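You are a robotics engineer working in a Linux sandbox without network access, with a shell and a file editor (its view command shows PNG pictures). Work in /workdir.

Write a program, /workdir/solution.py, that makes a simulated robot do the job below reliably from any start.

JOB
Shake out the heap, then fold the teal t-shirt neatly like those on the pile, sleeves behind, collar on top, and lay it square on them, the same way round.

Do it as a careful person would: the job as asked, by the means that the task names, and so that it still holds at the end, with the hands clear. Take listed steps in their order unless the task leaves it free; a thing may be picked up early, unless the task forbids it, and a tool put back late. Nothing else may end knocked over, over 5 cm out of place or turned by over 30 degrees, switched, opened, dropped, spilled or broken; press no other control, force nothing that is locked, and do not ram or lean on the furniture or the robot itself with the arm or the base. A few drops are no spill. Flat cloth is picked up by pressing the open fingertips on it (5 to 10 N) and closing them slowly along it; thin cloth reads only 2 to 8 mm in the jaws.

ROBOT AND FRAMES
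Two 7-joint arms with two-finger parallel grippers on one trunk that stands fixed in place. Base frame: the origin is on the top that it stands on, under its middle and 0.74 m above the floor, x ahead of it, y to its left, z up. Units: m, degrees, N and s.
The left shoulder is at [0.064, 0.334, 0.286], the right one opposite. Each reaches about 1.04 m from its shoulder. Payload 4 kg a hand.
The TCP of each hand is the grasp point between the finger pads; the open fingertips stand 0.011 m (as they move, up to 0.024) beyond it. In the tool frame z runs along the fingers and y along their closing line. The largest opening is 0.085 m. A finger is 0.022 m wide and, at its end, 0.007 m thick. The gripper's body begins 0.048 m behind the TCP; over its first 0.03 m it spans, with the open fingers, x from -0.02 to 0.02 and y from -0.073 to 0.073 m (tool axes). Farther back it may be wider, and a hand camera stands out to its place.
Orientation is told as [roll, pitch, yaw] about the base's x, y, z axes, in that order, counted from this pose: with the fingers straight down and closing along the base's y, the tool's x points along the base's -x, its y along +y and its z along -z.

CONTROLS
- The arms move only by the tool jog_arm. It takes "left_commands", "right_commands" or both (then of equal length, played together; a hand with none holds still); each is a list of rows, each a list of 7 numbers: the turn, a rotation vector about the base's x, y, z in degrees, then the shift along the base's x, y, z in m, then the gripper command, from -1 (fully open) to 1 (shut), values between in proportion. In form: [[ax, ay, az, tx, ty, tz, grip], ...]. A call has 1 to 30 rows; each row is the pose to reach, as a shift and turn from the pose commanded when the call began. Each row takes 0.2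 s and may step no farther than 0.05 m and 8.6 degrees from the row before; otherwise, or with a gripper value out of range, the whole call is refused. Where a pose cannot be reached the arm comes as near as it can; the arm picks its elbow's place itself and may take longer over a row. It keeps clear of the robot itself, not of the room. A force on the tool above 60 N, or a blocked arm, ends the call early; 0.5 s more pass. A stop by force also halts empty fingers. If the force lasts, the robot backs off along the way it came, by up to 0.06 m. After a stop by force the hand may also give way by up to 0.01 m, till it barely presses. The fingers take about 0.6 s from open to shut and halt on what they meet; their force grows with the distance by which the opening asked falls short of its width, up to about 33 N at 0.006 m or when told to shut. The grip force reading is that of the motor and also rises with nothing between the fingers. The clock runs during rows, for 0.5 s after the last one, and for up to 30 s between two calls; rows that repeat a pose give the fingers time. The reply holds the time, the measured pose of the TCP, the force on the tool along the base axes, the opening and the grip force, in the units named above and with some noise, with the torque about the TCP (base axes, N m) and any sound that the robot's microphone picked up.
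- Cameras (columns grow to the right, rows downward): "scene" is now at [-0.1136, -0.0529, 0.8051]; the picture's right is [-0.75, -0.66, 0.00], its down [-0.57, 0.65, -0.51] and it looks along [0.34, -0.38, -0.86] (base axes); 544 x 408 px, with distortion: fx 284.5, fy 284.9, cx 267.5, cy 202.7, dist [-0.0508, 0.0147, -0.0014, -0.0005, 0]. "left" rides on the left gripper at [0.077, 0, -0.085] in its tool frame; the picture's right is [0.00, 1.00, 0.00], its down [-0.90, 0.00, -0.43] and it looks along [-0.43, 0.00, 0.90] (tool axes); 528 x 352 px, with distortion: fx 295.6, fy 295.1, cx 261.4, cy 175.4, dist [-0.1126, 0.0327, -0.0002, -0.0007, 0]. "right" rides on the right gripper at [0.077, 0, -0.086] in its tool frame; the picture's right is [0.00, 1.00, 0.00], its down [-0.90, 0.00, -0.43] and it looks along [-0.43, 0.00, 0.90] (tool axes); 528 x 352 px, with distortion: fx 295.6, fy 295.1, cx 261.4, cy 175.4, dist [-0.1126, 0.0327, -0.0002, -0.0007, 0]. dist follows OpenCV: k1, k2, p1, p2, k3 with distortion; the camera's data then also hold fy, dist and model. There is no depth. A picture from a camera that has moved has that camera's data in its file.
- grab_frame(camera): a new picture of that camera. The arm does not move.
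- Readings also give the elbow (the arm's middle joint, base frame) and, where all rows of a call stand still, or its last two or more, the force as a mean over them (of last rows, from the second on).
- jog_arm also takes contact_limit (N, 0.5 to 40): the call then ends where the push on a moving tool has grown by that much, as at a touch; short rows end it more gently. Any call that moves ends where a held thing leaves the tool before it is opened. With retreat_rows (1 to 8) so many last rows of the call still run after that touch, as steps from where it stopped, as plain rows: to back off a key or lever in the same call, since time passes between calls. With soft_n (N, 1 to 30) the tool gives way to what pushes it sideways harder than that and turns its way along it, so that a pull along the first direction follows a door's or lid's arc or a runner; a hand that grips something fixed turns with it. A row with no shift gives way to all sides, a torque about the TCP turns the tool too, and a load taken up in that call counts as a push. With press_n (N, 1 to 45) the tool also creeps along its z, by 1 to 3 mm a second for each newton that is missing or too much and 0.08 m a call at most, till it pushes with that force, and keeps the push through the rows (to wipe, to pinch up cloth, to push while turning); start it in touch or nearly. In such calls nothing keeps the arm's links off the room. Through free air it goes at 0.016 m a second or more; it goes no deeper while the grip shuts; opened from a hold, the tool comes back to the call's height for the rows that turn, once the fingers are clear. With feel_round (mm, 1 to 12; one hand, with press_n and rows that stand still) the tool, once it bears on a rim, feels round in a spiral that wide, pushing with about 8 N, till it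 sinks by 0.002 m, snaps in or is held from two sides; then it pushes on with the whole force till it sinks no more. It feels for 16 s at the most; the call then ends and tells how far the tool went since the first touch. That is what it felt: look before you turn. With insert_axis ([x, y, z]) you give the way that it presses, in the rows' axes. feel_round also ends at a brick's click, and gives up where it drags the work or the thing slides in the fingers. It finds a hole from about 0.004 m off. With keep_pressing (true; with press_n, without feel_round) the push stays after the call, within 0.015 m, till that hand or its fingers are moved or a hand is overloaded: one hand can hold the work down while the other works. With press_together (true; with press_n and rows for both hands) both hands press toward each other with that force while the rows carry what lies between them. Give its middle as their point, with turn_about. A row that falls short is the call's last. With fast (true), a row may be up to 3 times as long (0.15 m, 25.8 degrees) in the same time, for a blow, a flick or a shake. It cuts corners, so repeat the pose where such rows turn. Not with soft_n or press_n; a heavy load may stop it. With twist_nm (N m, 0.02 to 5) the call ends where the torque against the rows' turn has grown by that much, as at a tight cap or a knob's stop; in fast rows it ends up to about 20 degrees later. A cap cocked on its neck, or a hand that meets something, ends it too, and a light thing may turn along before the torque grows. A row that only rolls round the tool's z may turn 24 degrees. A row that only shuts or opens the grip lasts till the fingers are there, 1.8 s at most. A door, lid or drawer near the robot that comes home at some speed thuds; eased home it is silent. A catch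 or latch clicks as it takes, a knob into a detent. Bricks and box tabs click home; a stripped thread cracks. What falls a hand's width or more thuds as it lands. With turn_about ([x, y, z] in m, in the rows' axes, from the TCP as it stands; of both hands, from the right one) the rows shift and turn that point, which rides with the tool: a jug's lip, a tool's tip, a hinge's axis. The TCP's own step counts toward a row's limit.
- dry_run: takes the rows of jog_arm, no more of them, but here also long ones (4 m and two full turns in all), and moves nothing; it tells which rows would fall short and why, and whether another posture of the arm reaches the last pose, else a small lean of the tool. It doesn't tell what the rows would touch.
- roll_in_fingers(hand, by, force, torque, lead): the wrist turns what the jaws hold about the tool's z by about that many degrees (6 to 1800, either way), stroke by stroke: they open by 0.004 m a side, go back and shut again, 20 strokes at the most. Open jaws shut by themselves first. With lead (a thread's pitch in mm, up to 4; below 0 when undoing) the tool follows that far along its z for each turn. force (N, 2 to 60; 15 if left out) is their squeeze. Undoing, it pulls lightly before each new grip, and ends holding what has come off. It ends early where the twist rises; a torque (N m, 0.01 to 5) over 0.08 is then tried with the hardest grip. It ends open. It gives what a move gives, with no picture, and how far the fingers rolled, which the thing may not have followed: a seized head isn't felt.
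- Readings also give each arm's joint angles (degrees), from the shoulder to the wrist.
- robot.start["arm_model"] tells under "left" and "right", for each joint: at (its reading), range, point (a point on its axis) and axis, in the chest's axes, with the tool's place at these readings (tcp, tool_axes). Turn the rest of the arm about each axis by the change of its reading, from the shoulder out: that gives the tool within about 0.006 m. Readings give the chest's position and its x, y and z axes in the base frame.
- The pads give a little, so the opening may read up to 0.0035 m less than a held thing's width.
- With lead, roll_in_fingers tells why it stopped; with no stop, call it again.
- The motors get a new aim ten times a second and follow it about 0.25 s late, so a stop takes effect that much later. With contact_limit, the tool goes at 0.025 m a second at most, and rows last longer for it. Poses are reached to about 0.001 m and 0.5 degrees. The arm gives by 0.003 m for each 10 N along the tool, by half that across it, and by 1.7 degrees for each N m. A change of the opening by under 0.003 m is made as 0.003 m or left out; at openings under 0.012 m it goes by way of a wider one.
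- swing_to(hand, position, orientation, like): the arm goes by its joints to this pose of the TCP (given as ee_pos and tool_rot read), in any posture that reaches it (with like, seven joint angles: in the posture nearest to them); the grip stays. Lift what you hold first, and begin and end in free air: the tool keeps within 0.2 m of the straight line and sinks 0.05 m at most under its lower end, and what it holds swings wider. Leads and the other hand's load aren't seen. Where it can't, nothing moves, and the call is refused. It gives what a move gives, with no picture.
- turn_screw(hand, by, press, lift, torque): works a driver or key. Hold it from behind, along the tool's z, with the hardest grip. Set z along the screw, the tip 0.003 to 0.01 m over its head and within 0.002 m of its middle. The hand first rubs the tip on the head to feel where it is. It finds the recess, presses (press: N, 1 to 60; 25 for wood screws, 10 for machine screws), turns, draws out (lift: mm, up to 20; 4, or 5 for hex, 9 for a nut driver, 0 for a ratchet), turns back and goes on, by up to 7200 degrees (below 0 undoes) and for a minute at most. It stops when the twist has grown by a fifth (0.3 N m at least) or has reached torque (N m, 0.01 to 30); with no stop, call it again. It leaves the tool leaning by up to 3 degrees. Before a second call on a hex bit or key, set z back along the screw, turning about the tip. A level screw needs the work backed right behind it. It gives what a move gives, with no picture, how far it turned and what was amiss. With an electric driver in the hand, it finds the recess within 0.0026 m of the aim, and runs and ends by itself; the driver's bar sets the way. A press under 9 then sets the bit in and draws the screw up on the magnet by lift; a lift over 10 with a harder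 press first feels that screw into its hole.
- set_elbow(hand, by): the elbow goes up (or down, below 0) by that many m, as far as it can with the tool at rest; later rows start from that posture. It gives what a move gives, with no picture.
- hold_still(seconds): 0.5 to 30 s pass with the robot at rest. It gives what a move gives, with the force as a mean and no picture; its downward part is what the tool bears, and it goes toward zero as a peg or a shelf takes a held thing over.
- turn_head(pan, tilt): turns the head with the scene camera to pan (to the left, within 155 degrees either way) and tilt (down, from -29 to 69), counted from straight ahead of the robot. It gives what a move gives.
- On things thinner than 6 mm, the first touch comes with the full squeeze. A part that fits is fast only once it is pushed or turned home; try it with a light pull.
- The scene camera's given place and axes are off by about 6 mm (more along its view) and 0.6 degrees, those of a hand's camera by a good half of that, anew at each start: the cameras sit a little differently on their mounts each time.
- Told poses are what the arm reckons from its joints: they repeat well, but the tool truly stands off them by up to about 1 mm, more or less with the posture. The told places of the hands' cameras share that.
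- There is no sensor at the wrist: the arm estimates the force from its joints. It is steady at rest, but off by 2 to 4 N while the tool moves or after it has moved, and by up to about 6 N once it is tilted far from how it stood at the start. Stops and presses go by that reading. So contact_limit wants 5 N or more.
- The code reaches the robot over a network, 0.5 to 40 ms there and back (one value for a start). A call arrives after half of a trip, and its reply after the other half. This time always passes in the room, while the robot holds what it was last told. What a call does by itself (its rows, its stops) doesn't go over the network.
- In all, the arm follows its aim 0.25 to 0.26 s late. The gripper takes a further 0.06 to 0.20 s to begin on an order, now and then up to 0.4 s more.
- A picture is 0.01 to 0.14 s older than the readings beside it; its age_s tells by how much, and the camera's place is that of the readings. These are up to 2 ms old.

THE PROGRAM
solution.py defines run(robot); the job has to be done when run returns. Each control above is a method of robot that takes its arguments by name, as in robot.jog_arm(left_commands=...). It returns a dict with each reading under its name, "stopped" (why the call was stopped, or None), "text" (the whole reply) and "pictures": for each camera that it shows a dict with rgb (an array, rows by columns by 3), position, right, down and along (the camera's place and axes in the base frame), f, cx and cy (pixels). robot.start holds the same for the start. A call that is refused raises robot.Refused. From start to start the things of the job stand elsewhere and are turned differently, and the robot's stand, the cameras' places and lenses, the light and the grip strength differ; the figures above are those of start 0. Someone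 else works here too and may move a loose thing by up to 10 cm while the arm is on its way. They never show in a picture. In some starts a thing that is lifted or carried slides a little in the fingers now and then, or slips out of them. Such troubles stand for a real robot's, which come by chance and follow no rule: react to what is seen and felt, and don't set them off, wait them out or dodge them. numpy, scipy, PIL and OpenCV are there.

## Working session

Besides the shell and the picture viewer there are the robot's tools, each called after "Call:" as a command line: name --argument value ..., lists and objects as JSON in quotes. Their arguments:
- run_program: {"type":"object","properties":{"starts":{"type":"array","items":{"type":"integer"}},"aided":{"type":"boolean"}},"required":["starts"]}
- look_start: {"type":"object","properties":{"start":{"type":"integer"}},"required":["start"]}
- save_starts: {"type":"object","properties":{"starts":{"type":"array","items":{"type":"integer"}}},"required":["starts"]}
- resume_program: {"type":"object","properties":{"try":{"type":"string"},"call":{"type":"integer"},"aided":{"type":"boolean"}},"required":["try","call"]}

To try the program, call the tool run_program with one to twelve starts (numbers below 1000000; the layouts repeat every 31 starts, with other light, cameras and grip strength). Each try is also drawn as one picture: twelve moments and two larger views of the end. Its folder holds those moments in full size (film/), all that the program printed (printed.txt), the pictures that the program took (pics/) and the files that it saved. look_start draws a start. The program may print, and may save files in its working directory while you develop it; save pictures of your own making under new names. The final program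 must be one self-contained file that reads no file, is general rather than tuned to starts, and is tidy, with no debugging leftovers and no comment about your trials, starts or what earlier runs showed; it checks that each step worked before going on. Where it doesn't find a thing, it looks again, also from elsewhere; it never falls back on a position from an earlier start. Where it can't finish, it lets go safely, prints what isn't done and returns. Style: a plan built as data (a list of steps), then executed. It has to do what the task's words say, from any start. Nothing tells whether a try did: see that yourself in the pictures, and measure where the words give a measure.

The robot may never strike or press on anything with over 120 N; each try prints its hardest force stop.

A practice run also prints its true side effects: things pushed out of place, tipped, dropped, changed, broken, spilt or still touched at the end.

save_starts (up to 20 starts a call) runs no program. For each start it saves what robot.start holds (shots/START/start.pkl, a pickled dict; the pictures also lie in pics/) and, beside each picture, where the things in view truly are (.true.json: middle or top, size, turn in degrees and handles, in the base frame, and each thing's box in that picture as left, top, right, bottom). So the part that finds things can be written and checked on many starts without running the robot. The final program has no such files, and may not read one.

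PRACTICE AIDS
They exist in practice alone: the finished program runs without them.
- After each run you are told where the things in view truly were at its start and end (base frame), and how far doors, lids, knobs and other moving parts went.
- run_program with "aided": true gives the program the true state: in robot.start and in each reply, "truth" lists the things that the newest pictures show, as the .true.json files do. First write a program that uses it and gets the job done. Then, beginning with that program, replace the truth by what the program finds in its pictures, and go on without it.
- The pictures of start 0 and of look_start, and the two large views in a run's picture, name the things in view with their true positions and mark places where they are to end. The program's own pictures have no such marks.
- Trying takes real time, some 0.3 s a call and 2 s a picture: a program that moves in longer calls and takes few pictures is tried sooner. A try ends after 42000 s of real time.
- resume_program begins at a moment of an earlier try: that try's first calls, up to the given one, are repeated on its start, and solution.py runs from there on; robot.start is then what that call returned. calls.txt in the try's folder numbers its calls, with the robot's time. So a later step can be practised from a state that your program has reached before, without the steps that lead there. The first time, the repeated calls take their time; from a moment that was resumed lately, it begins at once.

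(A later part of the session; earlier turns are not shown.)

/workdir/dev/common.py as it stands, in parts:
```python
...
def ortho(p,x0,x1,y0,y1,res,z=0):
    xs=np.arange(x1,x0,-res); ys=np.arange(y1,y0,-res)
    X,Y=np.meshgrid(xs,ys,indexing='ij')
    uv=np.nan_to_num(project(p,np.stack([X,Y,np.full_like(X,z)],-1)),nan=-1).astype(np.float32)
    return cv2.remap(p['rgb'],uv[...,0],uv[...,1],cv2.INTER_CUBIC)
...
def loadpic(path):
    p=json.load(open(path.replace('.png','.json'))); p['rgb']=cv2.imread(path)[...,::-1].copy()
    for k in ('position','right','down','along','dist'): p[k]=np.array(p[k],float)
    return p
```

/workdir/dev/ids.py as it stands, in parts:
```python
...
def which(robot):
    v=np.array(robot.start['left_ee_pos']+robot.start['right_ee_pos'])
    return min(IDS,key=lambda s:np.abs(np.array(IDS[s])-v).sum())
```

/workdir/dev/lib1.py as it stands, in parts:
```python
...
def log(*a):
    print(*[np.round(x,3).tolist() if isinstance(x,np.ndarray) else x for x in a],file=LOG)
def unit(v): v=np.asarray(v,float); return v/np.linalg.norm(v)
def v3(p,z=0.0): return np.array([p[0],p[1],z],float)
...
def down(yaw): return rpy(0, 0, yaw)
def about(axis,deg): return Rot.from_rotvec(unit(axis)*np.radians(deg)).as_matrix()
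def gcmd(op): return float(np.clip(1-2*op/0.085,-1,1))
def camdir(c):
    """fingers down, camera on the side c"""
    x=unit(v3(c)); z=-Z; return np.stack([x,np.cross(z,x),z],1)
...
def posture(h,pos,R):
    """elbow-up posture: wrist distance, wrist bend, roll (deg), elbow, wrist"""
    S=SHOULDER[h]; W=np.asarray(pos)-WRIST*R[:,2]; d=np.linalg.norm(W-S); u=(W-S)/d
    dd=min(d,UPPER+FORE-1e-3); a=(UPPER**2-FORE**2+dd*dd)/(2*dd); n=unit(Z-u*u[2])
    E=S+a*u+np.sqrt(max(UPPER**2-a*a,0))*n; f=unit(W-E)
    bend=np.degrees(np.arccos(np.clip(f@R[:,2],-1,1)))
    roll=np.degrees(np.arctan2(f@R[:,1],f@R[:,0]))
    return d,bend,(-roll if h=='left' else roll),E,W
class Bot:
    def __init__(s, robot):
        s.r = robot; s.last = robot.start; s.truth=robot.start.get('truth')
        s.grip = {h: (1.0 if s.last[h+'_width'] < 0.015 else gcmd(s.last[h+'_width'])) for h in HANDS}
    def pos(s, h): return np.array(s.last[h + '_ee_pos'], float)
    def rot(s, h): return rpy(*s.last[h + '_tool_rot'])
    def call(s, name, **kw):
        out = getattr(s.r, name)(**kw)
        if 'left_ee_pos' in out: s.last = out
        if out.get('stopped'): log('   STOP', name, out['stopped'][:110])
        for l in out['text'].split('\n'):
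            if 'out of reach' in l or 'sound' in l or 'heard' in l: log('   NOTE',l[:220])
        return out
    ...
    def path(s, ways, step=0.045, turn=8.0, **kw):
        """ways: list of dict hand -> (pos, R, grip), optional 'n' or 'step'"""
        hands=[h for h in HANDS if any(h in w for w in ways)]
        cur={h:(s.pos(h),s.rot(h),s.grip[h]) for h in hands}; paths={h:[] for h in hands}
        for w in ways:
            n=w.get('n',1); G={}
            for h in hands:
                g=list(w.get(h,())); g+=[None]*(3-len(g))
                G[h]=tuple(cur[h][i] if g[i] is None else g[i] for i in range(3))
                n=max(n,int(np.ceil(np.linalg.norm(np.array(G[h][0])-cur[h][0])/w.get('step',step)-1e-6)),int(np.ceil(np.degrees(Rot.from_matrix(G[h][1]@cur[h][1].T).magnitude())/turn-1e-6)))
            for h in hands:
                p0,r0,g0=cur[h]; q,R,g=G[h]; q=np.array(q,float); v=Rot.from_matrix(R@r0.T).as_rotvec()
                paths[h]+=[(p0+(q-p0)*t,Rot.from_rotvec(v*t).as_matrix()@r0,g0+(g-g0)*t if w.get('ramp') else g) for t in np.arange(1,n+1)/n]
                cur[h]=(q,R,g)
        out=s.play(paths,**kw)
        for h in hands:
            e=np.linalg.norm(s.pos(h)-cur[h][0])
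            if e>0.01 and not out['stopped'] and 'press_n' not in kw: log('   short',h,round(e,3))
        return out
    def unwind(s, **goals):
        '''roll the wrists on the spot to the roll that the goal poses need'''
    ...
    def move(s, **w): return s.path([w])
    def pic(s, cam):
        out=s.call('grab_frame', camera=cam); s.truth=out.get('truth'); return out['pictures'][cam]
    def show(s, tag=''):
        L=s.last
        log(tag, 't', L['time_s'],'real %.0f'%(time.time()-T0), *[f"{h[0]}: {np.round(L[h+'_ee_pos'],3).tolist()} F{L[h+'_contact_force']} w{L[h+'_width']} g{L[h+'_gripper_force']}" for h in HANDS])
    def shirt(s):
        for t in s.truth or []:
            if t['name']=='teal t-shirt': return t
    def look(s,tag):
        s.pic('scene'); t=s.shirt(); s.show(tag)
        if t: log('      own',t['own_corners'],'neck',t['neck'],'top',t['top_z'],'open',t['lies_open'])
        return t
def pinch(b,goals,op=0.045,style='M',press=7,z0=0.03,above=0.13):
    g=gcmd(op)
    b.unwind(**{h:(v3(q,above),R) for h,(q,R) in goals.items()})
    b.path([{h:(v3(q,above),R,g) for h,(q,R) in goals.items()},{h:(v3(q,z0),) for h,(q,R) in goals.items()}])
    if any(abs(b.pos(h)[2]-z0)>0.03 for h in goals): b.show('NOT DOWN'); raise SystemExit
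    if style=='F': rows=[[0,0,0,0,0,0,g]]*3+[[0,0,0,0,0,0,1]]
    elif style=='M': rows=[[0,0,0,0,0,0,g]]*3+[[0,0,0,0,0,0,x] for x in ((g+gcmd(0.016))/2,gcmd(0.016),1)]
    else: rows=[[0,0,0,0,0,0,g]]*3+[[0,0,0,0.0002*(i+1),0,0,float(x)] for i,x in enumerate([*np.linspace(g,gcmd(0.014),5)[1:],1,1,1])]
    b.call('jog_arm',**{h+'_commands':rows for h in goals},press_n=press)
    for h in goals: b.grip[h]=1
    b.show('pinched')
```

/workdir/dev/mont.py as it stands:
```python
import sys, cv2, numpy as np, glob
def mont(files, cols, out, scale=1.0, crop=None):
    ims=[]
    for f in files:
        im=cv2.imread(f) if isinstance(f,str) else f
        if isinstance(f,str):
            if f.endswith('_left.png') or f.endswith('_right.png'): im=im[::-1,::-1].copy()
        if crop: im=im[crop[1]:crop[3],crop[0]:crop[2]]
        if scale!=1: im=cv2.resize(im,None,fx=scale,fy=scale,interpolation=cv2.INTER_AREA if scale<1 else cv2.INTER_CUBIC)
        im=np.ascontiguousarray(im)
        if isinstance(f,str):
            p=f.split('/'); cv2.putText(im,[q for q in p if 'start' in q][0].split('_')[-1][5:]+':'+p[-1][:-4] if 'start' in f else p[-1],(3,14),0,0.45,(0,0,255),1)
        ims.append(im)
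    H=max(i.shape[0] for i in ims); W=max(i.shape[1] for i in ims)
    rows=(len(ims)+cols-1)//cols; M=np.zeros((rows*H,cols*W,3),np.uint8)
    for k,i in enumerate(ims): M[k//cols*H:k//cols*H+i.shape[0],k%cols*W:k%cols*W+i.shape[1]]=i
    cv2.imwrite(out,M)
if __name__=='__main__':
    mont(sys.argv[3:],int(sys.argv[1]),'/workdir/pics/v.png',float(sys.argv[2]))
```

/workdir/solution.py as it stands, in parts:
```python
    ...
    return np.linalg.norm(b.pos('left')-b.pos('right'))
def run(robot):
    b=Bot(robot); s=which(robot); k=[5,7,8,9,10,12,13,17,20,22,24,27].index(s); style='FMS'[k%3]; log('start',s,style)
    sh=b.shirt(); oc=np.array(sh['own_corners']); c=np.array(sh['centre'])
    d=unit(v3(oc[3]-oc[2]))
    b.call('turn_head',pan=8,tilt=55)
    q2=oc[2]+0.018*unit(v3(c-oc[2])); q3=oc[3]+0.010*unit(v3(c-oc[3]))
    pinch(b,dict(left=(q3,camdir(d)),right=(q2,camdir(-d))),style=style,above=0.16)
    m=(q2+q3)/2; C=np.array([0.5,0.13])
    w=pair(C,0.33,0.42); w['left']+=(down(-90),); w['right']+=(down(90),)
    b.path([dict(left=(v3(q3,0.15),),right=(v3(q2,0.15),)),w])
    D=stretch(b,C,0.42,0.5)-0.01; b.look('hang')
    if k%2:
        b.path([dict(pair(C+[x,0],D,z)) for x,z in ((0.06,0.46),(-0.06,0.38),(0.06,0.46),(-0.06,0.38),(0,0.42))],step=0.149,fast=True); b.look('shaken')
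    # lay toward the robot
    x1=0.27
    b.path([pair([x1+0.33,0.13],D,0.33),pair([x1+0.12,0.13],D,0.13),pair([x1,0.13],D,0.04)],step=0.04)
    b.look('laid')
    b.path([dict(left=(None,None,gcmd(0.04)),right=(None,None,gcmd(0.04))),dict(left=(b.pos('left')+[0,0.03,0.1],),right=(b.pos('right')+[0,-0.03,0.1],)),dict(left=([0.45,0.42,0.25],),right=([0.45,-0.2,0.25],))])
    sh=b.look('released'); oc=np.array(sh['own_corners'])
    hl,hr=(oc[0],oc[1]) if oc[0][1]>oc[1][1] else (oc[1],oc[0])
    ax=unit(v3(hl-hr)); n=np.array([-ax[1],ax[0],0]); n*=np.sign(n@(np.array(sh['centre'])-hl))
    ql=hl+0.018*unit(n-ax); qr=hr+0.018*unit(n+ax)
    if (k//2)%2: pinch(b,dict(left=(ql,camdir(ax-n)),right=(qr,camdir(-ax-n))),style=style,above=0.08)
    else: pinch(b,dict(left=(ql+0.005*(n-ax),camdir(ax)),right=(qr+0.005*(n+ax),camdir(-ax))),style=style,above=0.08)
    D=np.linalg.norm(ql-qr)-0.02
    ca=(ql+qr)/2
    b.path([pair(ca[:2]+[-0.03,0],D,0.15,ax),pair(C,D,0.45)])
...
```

View /workdir/pics/v.png

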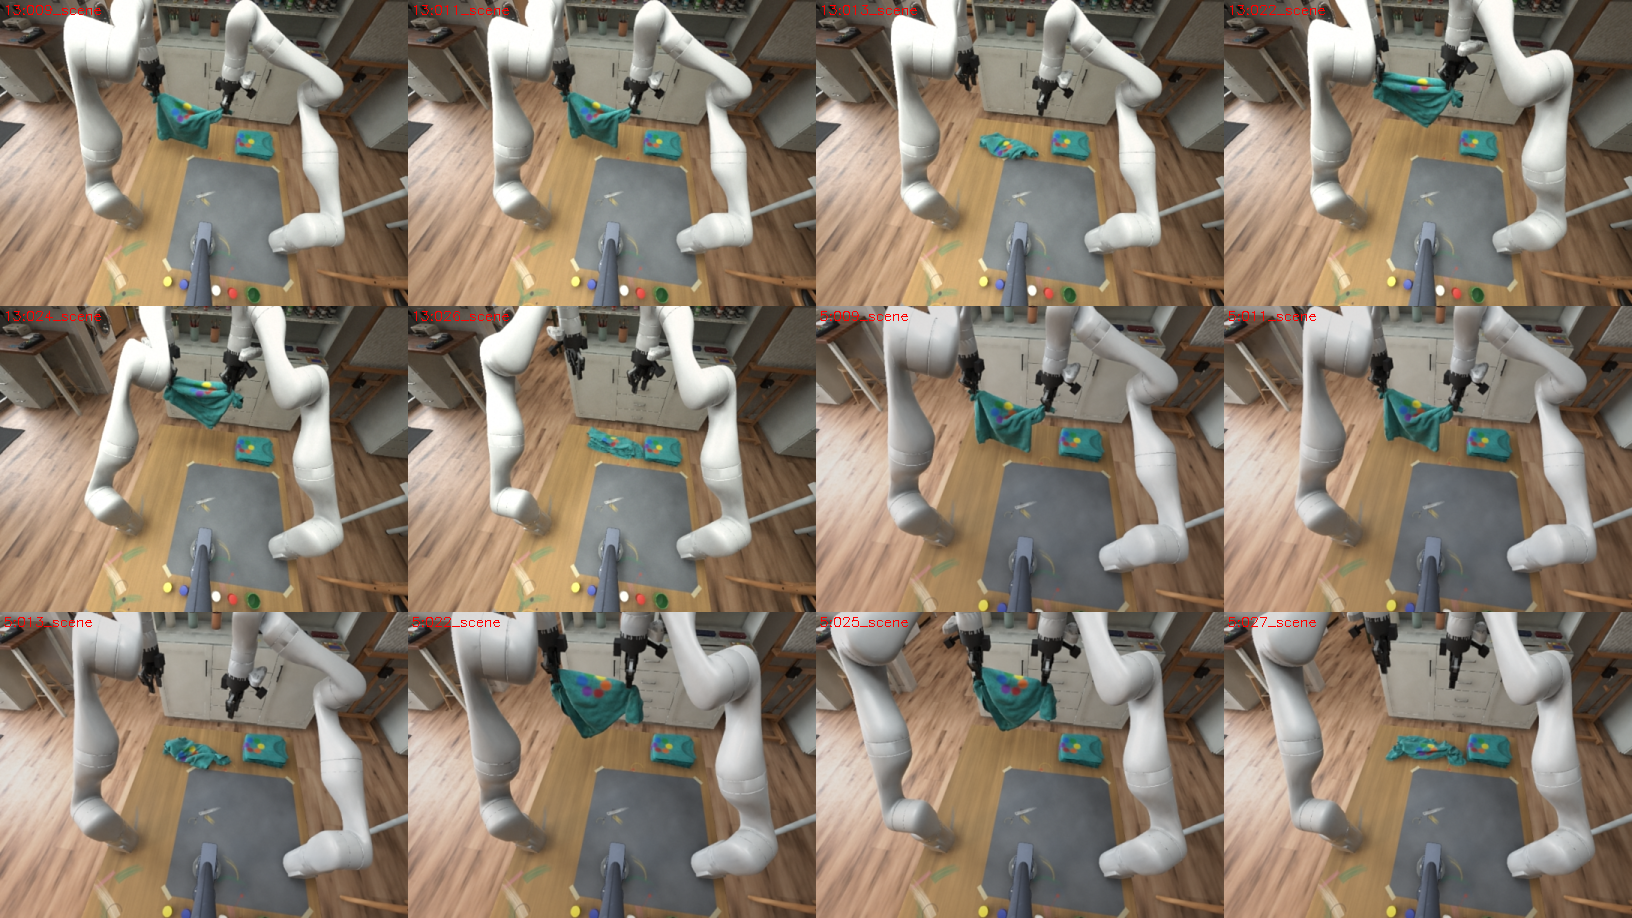

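```bash
cd /workdir/dev
python3 - <<'E'
s=open('lib1.py').read()
s=s.replace("""            if e>0.01 and not out['stopped'] and 'press_n' not in kw: log('   short',h,round(e,3))""","""            if e>0.01 and not out['stopped'] and 'press_n' not in kw:
                log('   short',h,round(e,3))
                if e>0.04: s.look('ABORT'); raise Abort()""")
s=s.replace("class Bot:","""class Abort(Exception): pass
FLIP=np.diag([-1.0,-1.0,1.0])
def side(h,poses):
    '''FLIP or identity: whichever keeps the wrist roll smallest over the poses'''
    best=None
    for F in (np.eye(3),FLIP):
        r=np.degrees(np.unwrap(np.radians([posture(h,p,R@F)[2] for p,R in poses])))
        if best is None or np.abs(r).max()<best[0]: best=(np.abs(r).max(),F)
    return best[1]
class Bot:""")
s=s.replace("raise SystemExit","raise Abort()").replace("style='M'","style='F'")
s+='''
def run(robot):
    b=Bot(robot)
    try: main(b)
    except Abort: pass
'''
open('lib1.py','w').write(s)
E
cat > e5.py <<'E'
Y=np.array([0,1.0,0])
def pair(c,d,z,ax=Y): return dict(left=(v3(c,z)+ax*d/2,),right=(v3(c,z)-ax*d/2,))
def stretch(b,c,z,dmax):
    b.path([pair(c,dmax,z)],contact_limit=5); b.show('taut')
    return np.linalg.norm(b.pos('left')-b.pos('right'))
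def grab_pair(b,ql,qr,cl,cr,D,above,z=0.41,C=(0.45,0.1)):
    w=pair(C,D,z); g={}
    for h,q,c,e in (('left',ql,cl,Y),('right',qr,cr,-Y)):
        F=side(h,[(v3(q,0.03),camdir(c)),(w[h][0],camdir(e)),(w[h][0]*[0.4,1,0.1],camdir(e))])
        g[h]=(q,camdir(c)@F); w[h]+=(camdir(e)@F,)
    pinch(b,g,above=above)
    b.path([dict(left=(v3(ql,0.13),),right=(v3(qr,0.13),)),w])
def release(b):
    b.path([dict(left=(None,None,gcmd(0.035)),right=(None,None,gcmd(0.035))),dict(left=(b.pos('left')+[0,0.0,0.1],),right=(b.pos('right')+[0,-0.0,0.1],)),dict(left=([0.42,0.45,0.25],),right=([0.42,-0.25,0.25],))])
    return b.look('released')
def main(b):
    s=which(b.r); k=[5,12,22,27,24,17].index(s); log('start',s)
    sh=b.shirt(); oc=np.array(sh['own_corners']); c=np.array(sh['centre'])
    d=unit(v3(oc[3]-oc[2]))
    b.call('turn_head',pan=8,tilt=58)
    q2=oc[2]+0.018*unit(v3(c-oc[2])); q3=oc[3]+0.008*unit(v3(c-oc[3]))
    C=np.array([0.45,0.13])
    grab_pair(b,q3,q2,d,-d,0.34,0.16,z=0.38,C=C)
    D=stretch(b,C,0.38,0.5)-0.01; b.look('hang')
    if k%2:
        b.path([dict(pair(C+[x,0],D,z)) for x,z in ((0.05,0.40),(-0.06,0.34),(0.05,0.40),(-0.06,0.34),(0,0.37))],step=0.149,fast=True); b.look('shaken')
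    x1=0.27
    b.path([pair([x1+0.33,0.13],D,0.30),pair([x1+0.12,0.13],D,0.12),pair([x1,0.13],D,0.04)],step=0.04)
    sh=release(b); oc=np.array(sh['own_corners'])
    hl,hr=(oc[0],oc[1]) if oc[0][1]>oc[1][1] else (oc[1],oc[0])
    ax=unit(v3(hl-hr)); n=np.array([-ax[1],ax[0],0]); n*=np.sign(n@(np.array(sh['centre'])-hl))
    ql=hl+0.018*unit(n-ax); qr=hr+0.018*unit(n+ax); C=np.array([0.42,0.1])
    if k in (0,1,2): grab_pair(b,ql,qr,ax-n,-ax-n,0.23,0.08,z=0.44,C=C)
    else: grab_pair(b,ql+0.005*(n-ax),qr+0.005*(n+ax),ax,-ax,0.22,0.08,z=0.44,C=C)
    D=stretch(b,C,0.44,0.4)-0.005; b.look('hang2')
    if k%2:
        b.path([dict(pair(C+[x,0],D,z)) for x,z in ((0.04,0.44),(-0.07,0.42),(0.04,0.44),(-0.07,0.42),(0,0.44))],step=0.149,fast=True); b.look('shaken')
    if k%3==0:
        x1=0.17
        b.path([pair([x1+0.37,0.10],D,0.37),pair([x1+0.10,0.10],D,0.11),pair([x1,0.10],D,0.035)],step=0.04)
    else:
        x1=0.60
        b.path([pair([x1-0.42,0.10],D,0.44),dict(pair([x1-0.42,0.10],D,0.42),n=2),pair([x1-0.10,0.10],D,0.11),pair([x1,0.10],D,0.035)],step=0.04)
    release(b)
    b.move(right=([0.4,-0.4,0.25],),left=([0.40,0.08,0.36],about([1,0,0],20*np.sign(-b.rot('left')[1,0]*-1))@b.rot('left'),-1)); b.pic('left'); b.show('end')
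E
cat lib1.py ids.py e5.py > ../solution.py
```

```text
(no output)
```

Call:
run_program --starts '[5,12,22,27,24,17]' --aided true

```text
start 5: the program ran to its end; ended at 45 s after 17 calls; force stops 0; side effects: class tee is still touched; picture: runs/009_start5/film.png
truly, at the start (base frame, m): teal t-shirt middle [0.587, 0.054, 0.031], its own corners (two of the hem, then the upper outer ends) [[0.573, 0.13, 0.001], [0.589, 0.059, 0.002], [0.491, -0.006, 0.001], [0.657, 0.114, 0.001]], the middle of its top edge [0.571, -0.033, 0.005], 21% lying open; folded teal t-shirt middle [0.596, -0.239, 0.031], turned 180.0 degrees; folded teal t-shirt middle [0.586, -0.238, 0.01], turned 177.0 degrees
truly, at the end (base frame, m): teal t-shirt middle [0.392, 0.101, 0.016], its own corners (two of the hem, then the upper outer ends) [[0.248, 0.271, 0.075], [0.221, -0.068, 0.062], [0.529, -0.042, 0.019], [0.506, 0.241, 0.029]], the middle of its top edge [0.425, 0.099, 0.002], 61% lying open; white class paint pot middle [-0.142, -0.07, 0.022], turned 180.0 degrees; red class paint pot middle [-0.142, -0.13, 0.022], turned 180.0 degrees; blue class paint pot middle [-0.142, 0.05, 0.022], turned 180.0 degrees; green rinsing cup middle [-0.135, -0.2, 0.03], turned 180.0 degrees; yellow class paint pot middle [-0.142, 0.11, 0.022], turned 180.0 degrees; folded teal t-shirt middle [0.586, -0.238, 0.01], turned 177.0 degrees; folded teal t-shirt middle [0.596, -0.239, 0.031], turned 180.0 degrees

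start 12: the program ran to its end; ended at 59 s after 24 calls; force stops 0; side effects: none; picture: runs/009_start12/film.png
truly, at the start (base frame, m): teal t-shirt middle [0.617, 0.063, 0.031], its own corners (two of the hem, then the upper outer ends) [[0.613, 0.141, 0.001], [0.62, 0.068, 0.002], [0.513, 0.017, 0.001], [0.695, 0.114, 0.001]], the middle of its top edge [0.589, -0.02, 0.005], 21% lying open; folded teal t-shirt middle [0.519, -0.213, 0.031], turned -177.0 degrees; folded teal t-shirt middle [0.511, -0.213, 0.01], turned -180.0 degrees
truly, at the end (base frame, m): teal t-shirt middle [0.408, 0.098, 0.005], its own corners (two of the hem, then the upper outer ends) [[0.631, 0.231, 0.002], [0.601, -0.071, 0.011], [0.332, -0.073, 0.001], [0.333, 0.26, 0.006]], the middle of its top edge [0.209, 0.107, 0.002], 89% lying open; folded teal t-shirt middle [0.519, -0.213, 0.031], turned -177.0 degrees; folded teal t-shirt middle [0.511, -0.213, 0.01], turned -180.0 degrees

start 22: the program ran to its end; ended at 55 s after 20 calls; force stops 0; side effects: none; picture: runs/009_start22/film.png
truly, at the start (base frame, m): teal t-shirt middle [0.607, 0.056, 0.031], its own corners (two of the hem, then the upper outer ends) [[0.61, 0.134, 0.001], [0.61, 0.061, 0.002], [0.5, 0.018, 0.001], [0.688, 0.1, 0.001]], the middle of its top edge [0.572, -0.025, 0.005], 20% lying open; folded teal t-shirt middle [0.459, -0.221, 0.031], turned -172.0 degrees; folded teal t-shirt middle [0.456, -0.223, 0.01], turned -175.0 degrees
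truly, at the end (base frame, m): teal t-shirt middle [0.38, -0.043, 0.02], its own corners (two of the hem, then the upper outer ends) [[0.331, -0.136, 0.002], [0.615, -0.071, 0.011], [0.288, -0.115, 0.013], [0.462, -0.024, 0.001]], the middle of its top edge [0.311, -0.05, 0.004], 28% lying open; folded teal t-shirt middle [0.459, -0.221, 0.031], turned -172.0 degrees; folded teal t-shirt middle [0.456, -0.223, 0.01], turned -175.0 degrees

start 27: the program ran to its end; ended at 60 s after 21 calls; force stops 0; side effects: class tee is still touched; picture: runs/009_start27/film.png
truly, at the start (base frame, m): teal t-shirt middle [0.618, 0.065, 0.031], its own corners (two of the hem, then the upper outer ends) [[0.608, 0.142, 0.001], [0.62, 0.07, 0.002], [0.519, 0.01, 0.001], [0.692, 0.122, 0.001]], the middle of its top edge [0.597, -0.021, 0.005], 20% lying open; folded teal t-shirt middle [0.538, -0.21, 0.031], turned -172.0 degrees; folded teal t-shirt middle [0.535, -0.212, 0.01], turned -175.0 degrees
truly, at the end (base frame, m): teal t-shirt middle [0.397, 0.1, 0.021], its own corners (two of the hem, then the upper outer ends) [[0.25, 0.272, 0.072], [0.247, -0.072, 0.074], [0.475, -0.102, 0.023], [0.512, 0.254, 0.018]], the middle of its top edge [0.478, 0.091, 0.001], 59% lying open; folded teal t-shirt middle [0.535, -0.212, 0.01], turned -175.0 degrees; folded teal t-shirt middle [0.538, -0.21, 0.031], turned -172.0 degrees; white class paint pot middle [-0.142, -0.07, 0.022], turned 180.0 degrees; red class paint pot middle [-0.142, -0.13, 0.022], turned 180.0 degrees; blue class paint pot middle [-0.142, 0.05, 0.022], turned 180.0 degrees; green rinsing cup middle [-0.135, -0.2, 0.03], turned 180.0 degrees; yellow class paint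 pot middle [-0.142, 0.11, 0.022], turned 180.0 degrees

start 24: the program ran to its end; ended at 52 s after 20 calls; force stops 0; side effects: none; picture: runs/009_start24/film.png
truly, at the start (base frame, m): teal t-shirt middle [0.56, 0.091, 0.031], its own corners (two of the hem, then the upper outer ends) [[0.58, 0.167, 0.001], [0.565, 0.096, 0.002], [0.448, 0.077, 0.001], [0.65, 0.117, 0.001]], the middle of its top edge [0.51, 0.019, 0.005], 20% lying open; folded teal t-shirt middle [0.483, -0.236, 0.031], turned -174.0 degrees; folded teal t-shirt middle [0.478, -0.238, 0.01], turned -176.0 degrees
truly, at the end (base frame, m): teal t-shirt middle [0.413, 0.103, 0.005], its own corners (two of the hem, then the upper outer ends) [[0.626, 0.256, 0.005], [0.625, -0.063, 0.003], [0.334, -0.059, 0.001], [0.333, 0.262, 0.01]], the middle of its top edge [0.215, 0.107, 0.002], 90% lying open; folded teal t-shirt middle [0.483, -0.236, 0.031], turned -174.0 degrees; folded teal t-shirt middle [0.478, -0.238, 0.01], turned -176.0 degrees

start 17: the program ran to its end; ended at 62 s after 24 calls; force stops 0; side effects: none; picture: runs/009_start17/film.png
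truly, at the start (base frame, m): teal t-shirt middle [0.523, 0.077, 0.031], its own corners (two of the hem, then the upper outer ends) [[0.525, 0.155, 0.001], [0.526, 0.082, 0.002], [0.416, 0.038, 0.001], [0.604, 0.122, 0.001]], the middle of its top edge [0.489, -0.004, 0.005], 20% lying open; folded teal t-shirt middle [0.503, -0.241, 0.031], turned 176.0 degrees; folded teal t-shirt middle [0.49, -0.239, 0.01], turned 173.0 degrees
truly, at the end (base frame, m): teal t-shirt middle [0.41, 0.109, 0.005], its own corners (two of the hem, then the upper outer ends) [[0.613, 0.272, 0.003], [0.625, -0.049, 0.003], [0.334, -0.061, 0.001], [0.332, 0.258, 0.008]], the middle of its top edge [0.214, 0.104, 0.002], 89% lying open; folded teal t-shirt middle [0.503, -0.241, 0.031], turned 176.0 degrees; folded teal t-shirt middle [0.49, -0.239, 0.01], turned 173.0 degrees
```

```bash
cd /workdir; cut -c1-200 runs/009_start12/log.txt; grep -c -e NOTE -e short runs/009*/log.txt; f=""; for s in 5 12 22 27 24 17; do f="$f $(ls runs/009_start$s/pics/*scene.png | tail -n 1)"; done;  python3 dev/mont.py 4 0.75 $(ls runs/009_start12/pics/*scene.png | tail -n +2) $f
```

```text
start 12
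pinched t 15.8 real 161 l: [0.69, 0.11, 0.028] F[-0.7, 0.5, 7.2] w0.0065 g24.3 r: [0.532, 0.024, 0.026] F[1.9, 1.1, 6.9] w0.0056 g6.9
   STOP jog_arm stopped in row 2 (left hand): the force on the tool changed by as much as was asked; the commanded pose now li
taut t 22.0 real 299 l: [0.449, 0.335, 0.377] F[-0.6, -4.4, 0.0] w0.0059 g23.4 r: [0.448, -0.075, 0.378] F[-0.1, 4.2, 0.8] w0.0052 g5.7
hang t 22.0 real 300 l: [0.449, 0.335, 0.377] F[-0.6, -4.4, 0.0] w0.0059 g23.4 r: [0.448, -0.075, 0.378] F[-0.1, 4.2, 0.8] w0.0052 g5.7
      own [[0.431, 0.292, 0.092], [0.442, -0.005, 0.109], [0.447, -0.088, 0.356], [0.45, 0.344, 0.356]] neck [0.448, 0.145, 0.264] top 0.377 open 0.14
shaken t 24.9 real 350 l: [0.449, 0.33, 0.37] F[-0.5, -3.7, 0.1] w0.0059 g23.5 r: [0.45, -0.072, 0.37] F[1.1, 2.7, 1.8] w0.0052 g6.4
      own [[0.453, 0.293, 0.083], [0.459, -0.007, 0.098], [0.449, -0.085, 0.348], [0.45, 0.34, 0.349]] neck [0.441, 0.146, 0.252] top 0.368 open 0.12
   NOTE left hand out of reach, approached as far as the arm can: row 16 (row 16: joint 4 at its end (1 is at the shoulder); short by 0.023 m and 0.0 degrees)
   short left 0.024
released t 33.0 real 445 l: [0.419, 0.45, 0.25] F[0.5, -0.7, 0.1] w0.0353 g0.1 r: [0.42, -0.25, 0.249] F[-0.4, -0.4, 0.8] w0.0353 g0.1
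      own [[0.518, 0.297, 0.003], [0.516, -0.022, 0.002], [0.27, -0.086, 0.003], [0.274, 0.318, 0.021]] neck [0.367, 0.123, 0.006] top 0.038 open 0.63
pinched t 38.3 real 478 l: [0.507, 0.283, 0.026] F[1.2, -2.7, 5.9] w0.0032 g27.3 r: [0.505, -0.007, 0.026] F[-0.3, 1.7, 7.8] w0.0023 g30.4
   STOP jog_arm stopped in row 2 (right hand): the force on the tool changed by as much as was asked; the commanded pose now l
taut t 44.4 real 553 l: [0.419, 0.258, 0.438] F[-0.1, -3.6, -0.3] w0.0032 g26.2 r: [0.419, -0.057, 0.438] F[1.2, 4.3, -0.4] w0.0023 g30.0
hang2 t 44.4 real 555 l: [0.419, 0.258, 0.438] F[-0.1, -3.6, -0.3] w0.0032 g26.2 r: [0.419, -0.057, 0.438] F[1.2, 4.3, -0.4] w0.0023 g30.0
      own [[0.419, 0.274, 0.42], [0.419, -0.067, 0.425], [0.458, -0.072, 0.084], [0.426, 0.254, 0.122]] neck [0.404, 0.11, 0.023] top 0.432 open 0.13
shaken t 46.9 real 581 l: [0.419, 0.256, 0.44] F[-0.7, -3.5, -0.4] w0.0032 g27.1 r: [0.419, -0.055, 0.44] F[-0.2, 2.9, 2.0] w0.0023 g29.6
      own [[0.418, 0.272, 0.422], [0.419, -0.065, 0.428], [0.382, -0.076, 0.086], [0.354, 0.288, 0.128]] neck [0.297, 0.109, 0.045] top 0.434 open 0.31
released t 56.3 real 641 l: [0.42, 0.451, 0.249] F[1.1, -0.7, -0.4] w0.0353 g0.1 r: [0.422, -0.253, 0.25] F[-0.1, 0.3, 0.8] w0.0353 g0.1
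      own [[0.631, 0.231, 0.002], [0.601, -0.071, 0.011], [0.332, -0.073, 0.001], [0.333, 0.26, 0.006]] neck [0.209, 0.107, 0.002] top 0.033 open 0.89
end t 59.4 real 644 l: [0.4, 0.081, 0.36] F[0.4, -0.6, 0.8] w0.0851 g0.0 r: [0.4, -0.4, 0.25] F[-0.3, 0.4, 0.1] w0.0353 g0.1
runs/009_start12/log.txt:2
runs/009_start17/log.txt:2
runs/009_start22/log.txt:2
runs/009_start24/log.txt:2
runs/009_start27/log.txt:4
runs/009_start5/log.txt:4
```

View /workdir/pics/v.png

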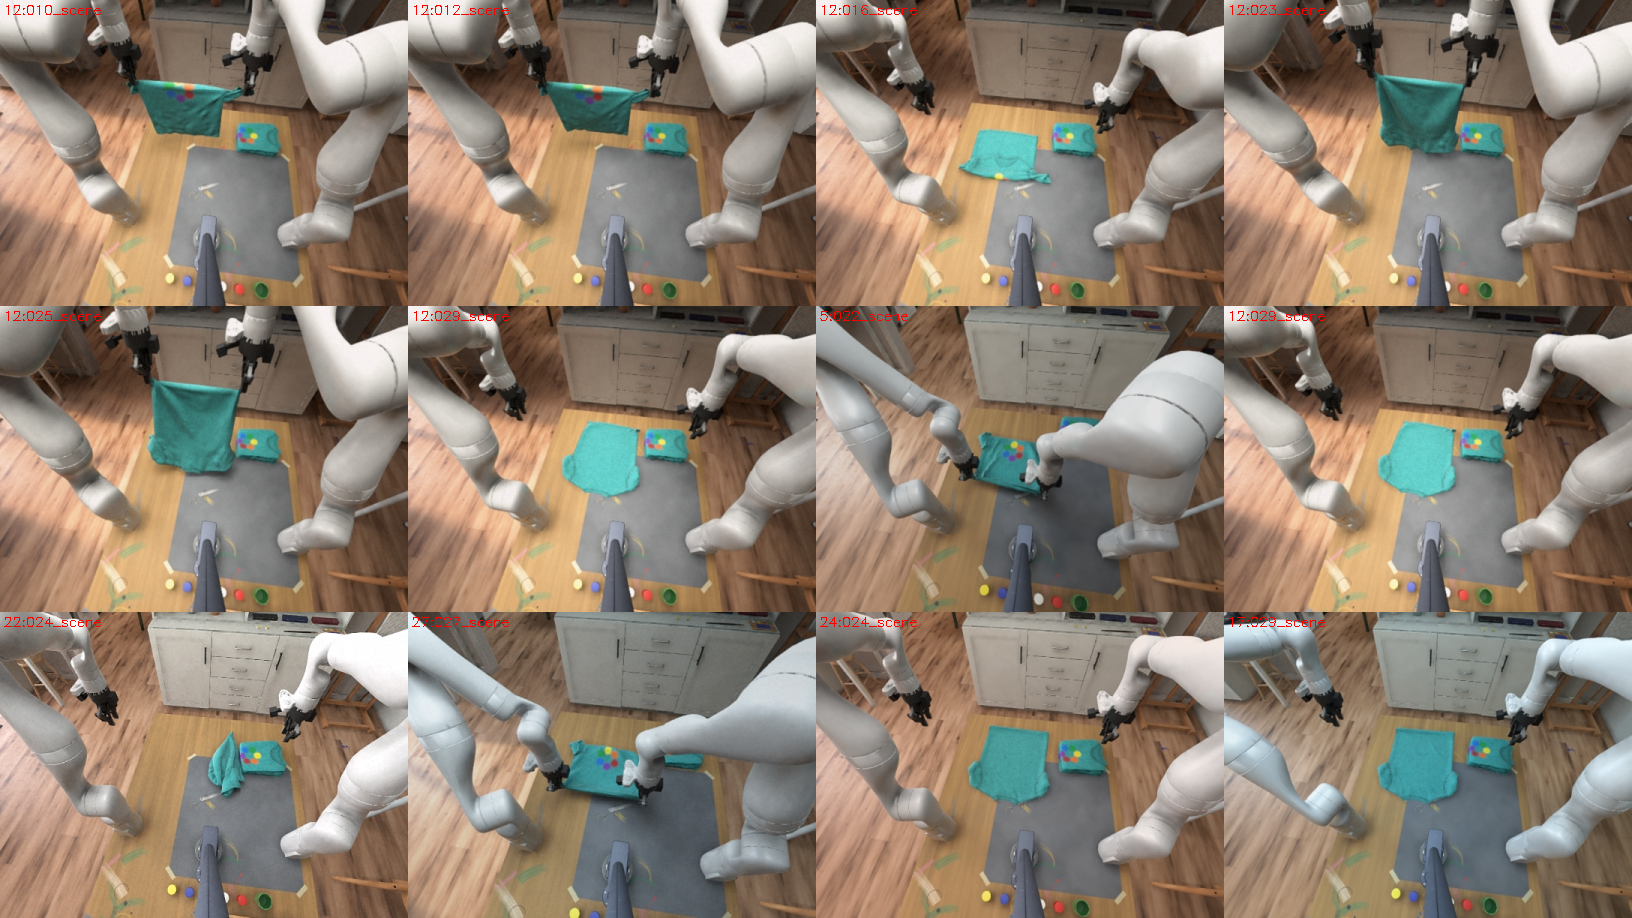

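```bash
cd /workdir; tail -n 12 runs/009_start22/log.txt | cut -c1-200; grep NOTE runs/009_start5/log.txt runs/009_start27/log.txt | cut -c1-220; cd dev; python3 - <<'E'
from common import *
import glob
ims=[]
for s in (12,24,17):
    p=loadpic(sorted(glob.glob(f'../runs/009_start{s}/pics/*left.png'))[-1])
    im=ortho(p,0.15,0.70,-0.16,0.37,0.001,0.004)[...,::-1].copy()
    for k in range(0,550,50): cv2.line(im,(0,k),(8,k),(0,0,255)); cv2.line(im,(k,0),(k,8),(0,0,255))
    ims.append(im)
cv2.imwrite('../pics/v.png',np.hstack(ims))
E
```

```text
   NOTE left hand out of reach, approached as far as the arm can: row 16 (row 16: joint 4 at its end (1 is at the shoulder); short by 0.024 m and 0.0 degrees)
   short left 0.024
released t 27.3 real 343 l: [0.42, 0.451, 0.251] F[-0.4, -0.6, 1.1] w0.0352 g0.0 r: [0.42, -0.251, 0.249] F[0.7, 0.7, -1.5] w0.0355 g0.0
      own [[0.527, 0.297, 0.002], [0.493, -0.017, 0.003], [0.244, -0.067, 0.005], [0.28, 0.338, 0.027]] neck [0.359, 0.145, 0.006] top 0.039 open 0.63
pinched t 35.8 real 422 l: [0.515, 0.284, 0.026] F[-0.9, 0.7, 7.7] w0.0056 g3.3 r: [0.484, -0.0, 0.026] F[1.9, 1.0, 7.8] w0.0036 g7.0
   STOP jog_arm stopped in row 2 (left hand): the held thing left the tool; the commanded pose is now the measured one
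taut t 41.7 real 485 l: [0.42, 0.268, 0.438] F[0.7, 1.1, 0.2] w0.0 g18.3 r: [0.42, -0.068, 0.438] F[0.0, -0.6, -1.8] w0.0036 g6.6
hang2 t 41.7 real 486 l: [0.42, 0.268, 0.438] F[0.7, 1.1, 0.2] w0.0 g18.3 r: [0.42, -0.068, 0.438] F[0.0, -0.6, -1.8] w0.0036 g6.6
      own [[0.449, -0.053, 0.124], [0.42, -0.081, 0.427], [0.396, -0.179, 0.1], [0.446, 0.034, 0.008]] neck [0.466, -0.1, 0.007] top 0.432 open 0.17
released t 51.7 real 574 l: [0.421, 0.45, 0.249] F[0.9, 1.1, 0.5] w0.0348 g0.1 r: [0.421, -0.25, 0.25] F[1.4, 0.6, -1.1] w0.0355 g0.2
      own [[0.331, -0.136, 0.002], [0.615, -0.071, 0.011], [0.288, -0.115, 0.013], [0.462, -0.024, 0.001]] neck [0.311, -0.05, 0.004] top 0.059 open 0.28
end t 54.8 real 577 l: [0.4, 0.081, 0.36] F[-0.1, 0.1, -0.2] w0.0852 g0.0 r: [0.4, -0.4, 0.249] F[1.1, 0.5, -0.4] w0.0355 g0.0
runs/009_start5/log.txt:   NOTE left hand out of reach, approached as far as the arm can: row 16 (row 16: joint 4, 7 at its end (1 is at the shoulder); short by 0.014 m and 0.0 degrees)
runs/009_start5/log.txt:   NOTE left hand out of reach, approached as far as the arm can: row 16 (row 16: joint 4, 7 at its end (1 is at the shoulder); short by 0.034 m and 0.0 degrees)
runs/009_start27/log.txt:   NOTE left hand out of reach, approached as far as the arm can: row 16 (row 16: joint 4, 7 at its end (1 is at the shoulder); short by 0.014 m and 0.0 degrees)
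runs/009_start27/log.txt:   NOTE left hand out of reach, approached as far as the arm can: row 15 (row 15: joint 4, 7 at its end (1 is at the shoulder); short by 0.005 m and 0.0 degrees)
```

View /workdir/pics/v.png

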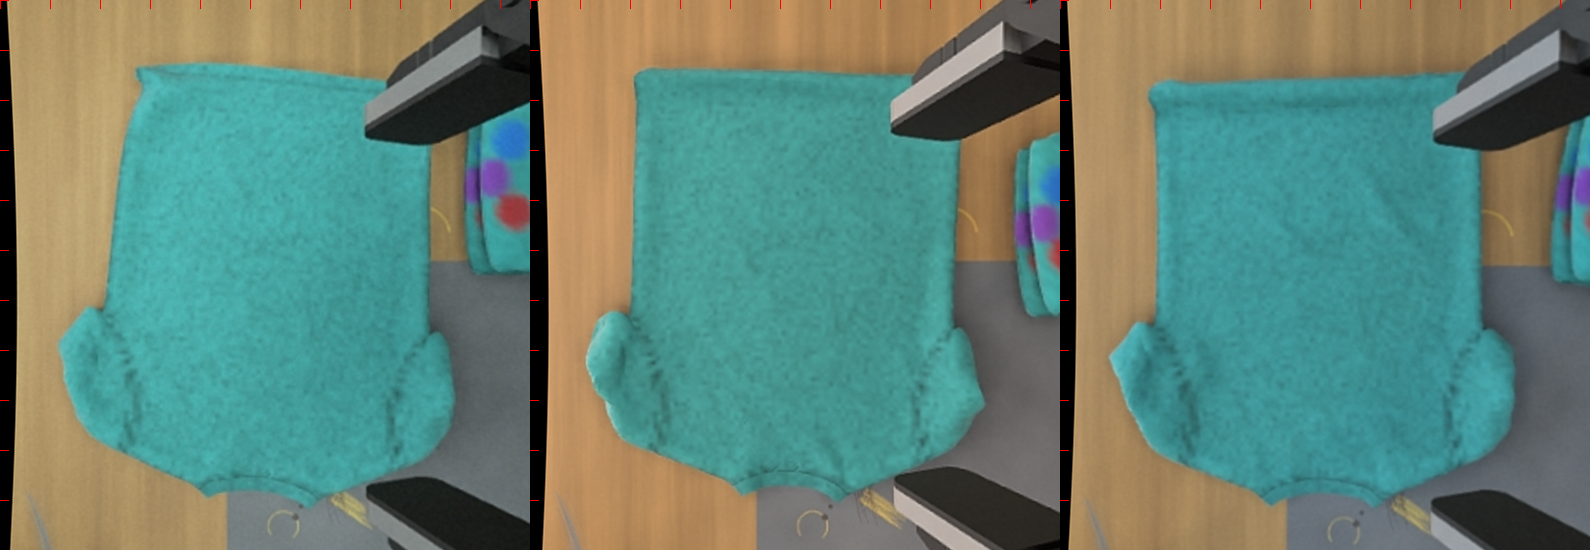

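```bash
cd /workdir/dev
python3 - <<'E'
s=open('lib1.py').read()
s=s.replace("    if style=='F'","""    if style=='T':
        b.call('jog_arm',**{h+'_commands':[[0,0,0,0,0,0,g]]*3+[[0,0,0,0,0,0,gcmd(0.014)]] for h in goals},press_n=press); b.show('gathered')
        b.call('jog_arm',**{h+'_commands':[[0,0,0,0,0,0.001,gcmd(0.014)],[0,0,0,0,0,0.001,1]] for h in goals})
        for h in goals: b.grip[h]=1
        b.show('pinched'); return
    if style=='F'""")
open('lib1.py','w').write(s)
E
cat > e6.py <<'E'
X=np.array([1.0,0,0]); Y=np.array([0,1.0,0])
def best(h,q,c,more=()):
    R=camdir(c); return R@side(h,[(v3(q,0.03),R)]+[(v3(m,0.03),R) for m in more])
def fold(b,h,end,height,zend=0.036,away=None):
    p=b.pos(h); e=v3(end,zend); ws=[]
    for a in np.radians([30,60,90,120,150,180]):
        t=(1-np.cos(a))/2; q=p+(e-p)*t+Z*height*np.sin(a); ws.append({h:(q,)})
    ws+=[{h:(None,None,gcmd(0.035))},{h:(e+Z*0.07,)}]
    if away is not None: ws.append({h:(away,)})
    b.path(ws)
def main(b):
    b.call('turn_head',pan=10,tilt=60); yc=0.1
    b.move(left=([0.45,0.3,0.2],down(-90) if b.rot('left')[1,0]>0 else down(90)))
    ql=np.array([0.605,yc+0.15]); qr=np.array([0.600,yc-0.15])
    b.move(right=([0.55,-0.1,0.15],))
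    pinch(b,dict(left=(ql,best('left',ql,X)),right=(qr,best('right',qr,X))),style='T',above=0.08)
    fold(b,'right',[0.6,yc-0.03],0.045,away=[0.45,-0.15,0.15]); b.pic('left')
    fold(b,'left',[0.605,yc+0.03],0.045,away=[0.45,0.36,0.2]); b.look('hem flaps')
    ql=np.array([0.30,yc+0.165]); qr=np.array([0.30,yc-0.165])
    pinch(b,dict(left=(ql,about(Y,10)@best('left',ql,X)),right=(qr,best('right',qr,X))),style='T',above=0.08)
    fold(b,'right',[0.3,yc-0.02],0.06,away=[0.4,-0.25,0.15]); b.look('one')
    fold(b,'left',[0.3,yc+0.02],0.06,away=[0.42,0.40,0.2]); b.look('sleeve flaps')
    b.move(left=([0.42,0.13,0.3],about(Y,20*np.sign(b.rot('left')[0,0])*-1)@camdir(X*np.sign(b.rot('left')[0,0])),-1)); b.pic('left')
E
cat lib1.py ids.py e6.py > ../solution.py
```

```text
(no output)
```

Call:
resume_program --try "009_start24" --call 20 --aided true

```text
start 24: the program ran to its end; ended at 108 s after 20 calls; force stops 0; side effects: none; picture: runs/010_start24/film.png
truly, at the start (base frame, m): teal t-shirt middle [0.56, 0.091, 0.031], its own corners (two of the hem, then the upper outer ends) [[0.58, 0.167, 0.001], [0.565, 0.096, 0.002], [0.448, 0.077, 0.001], [0.65, 0.117, 0.001]], the middle of its top edge [0.51, 0.019, 0.005], 20% lying open; folded teal t-shirt middle [0.483, -0.236, 0.031], turned -174.0 degrees; folded teal t-shirt middle [0.478, -0.238, 0.01], turned -176.0 degrees
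truly, at the end (base frame, m): teal t-shirt middle [0.422, 0.105, 0.008], its own corners (two of the hem, then the upper outer ends) [[0.625, 0.12, 0.021], [0.621, 0.093, 0.017], [0.349, 0.061, 0.023], [0.316, 0.17, 0.02]], the middle of its top edge [0.224, 0.109, 0.002], 50% lying open; folded teal t-shirt middle [0.483, -0.236, 0.031], turned -174.0 degrees; folded teal t-shirt middle [0.478, -0.238, 0.01], turned -176.0 degrees
```

```bash
cd /workdir; d=$(ls -d runs/*|tail -1); echo $d; cut -c1-200 $d/log.txt; python3 dev/mont.py 3 1 $(ls $d/pics/*.png | tail -n 5)
```

```text
runs/010_start24
gathered t 66.2 real 937 l: [0.606, 0.249, 0.026] F[-1.4, -2.5, 6.6] w0.012 g1.6 r: [0.6, -0.047, 0.027] F[0.2, 4.2, 6.0] w0.0131 g3.1
pinched t 71.9 real 1070 l: [0.606, 0.248, 0.026] F[-1.3, -2.8, 5.2] w0.0039 g5.9 r: [0.6, -0.047, 0.027] F[1.2, 4.2, 5.6] w0.0044 g4.3
hem flaps t 81.4 real 1212 l: [0.45, 0.361, 0.196] F[0.1, -1.7, 1.1] w0.0352 g0.2 r: [0.451, -0.153, 0.146] F[-0.9, 1.3, 0.7] w0.0352 g0.0
      own [[0.637, 0.125, 0.023], [0.626, 0.052, 0.032], [0.353, -0.052, 0.001], [0.358, 0.247, 0.009]] neck [0.223, 0.104, 0.002] top 0.036 open 0.69
gathered t 90.2 real 1365 l: [0.299, 0.264, 0.028] F[0.3, -1.3, 5.6] w0.014 g0.2 r: [0.299, -0.064, 0.026] F[0.9, 3.1, 6.6] w0.0145 g1.1
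pinched t 95.9 real 1504 l: [0.299, 0.264, 0.027] F[0.3, -3.2, 4.5] w0.0032 g6.5 r: [0.3, -0.063, 0.026] F[1.5, 3.1, 6.8] w0.0037 g35.8
one t 100.4 real 1568 l: [0.299, 0.265, 0.027] F[0.5, -2.1, 4.6] w0.0032 g6.1 r: [0.399, -0.252, 0.148] F[0.0, 0.9, -2.0] w0.0357 g0.1
      own [[0.633, 0.131, 0.024], [0.621, 0.093, 0.017], [0.349, 0.061, 0.023], [0.357, 0.256, 0.008]] neck [0.228, 0.114, 0.002] top 0.035 open 0.61
sleeve flaps t 105.5 real 1622 l: [0.419, 0.399, 0.2] F[-0.6, -0.5, 0.5] w0.0347 g0.1 r: [0.399, -0.252, 0.148] F[0.0, 1.2, -2.0] w0.0357 g0.1
      own [[0.625, 0.12, 0.021], [0.621, 0.093, 0.017], [0.349, 0.061, 0.023], [0.316, 0.17, 0.02]] neck [0.224, 0.109, 0.002] top 0.035 open 0.5
```

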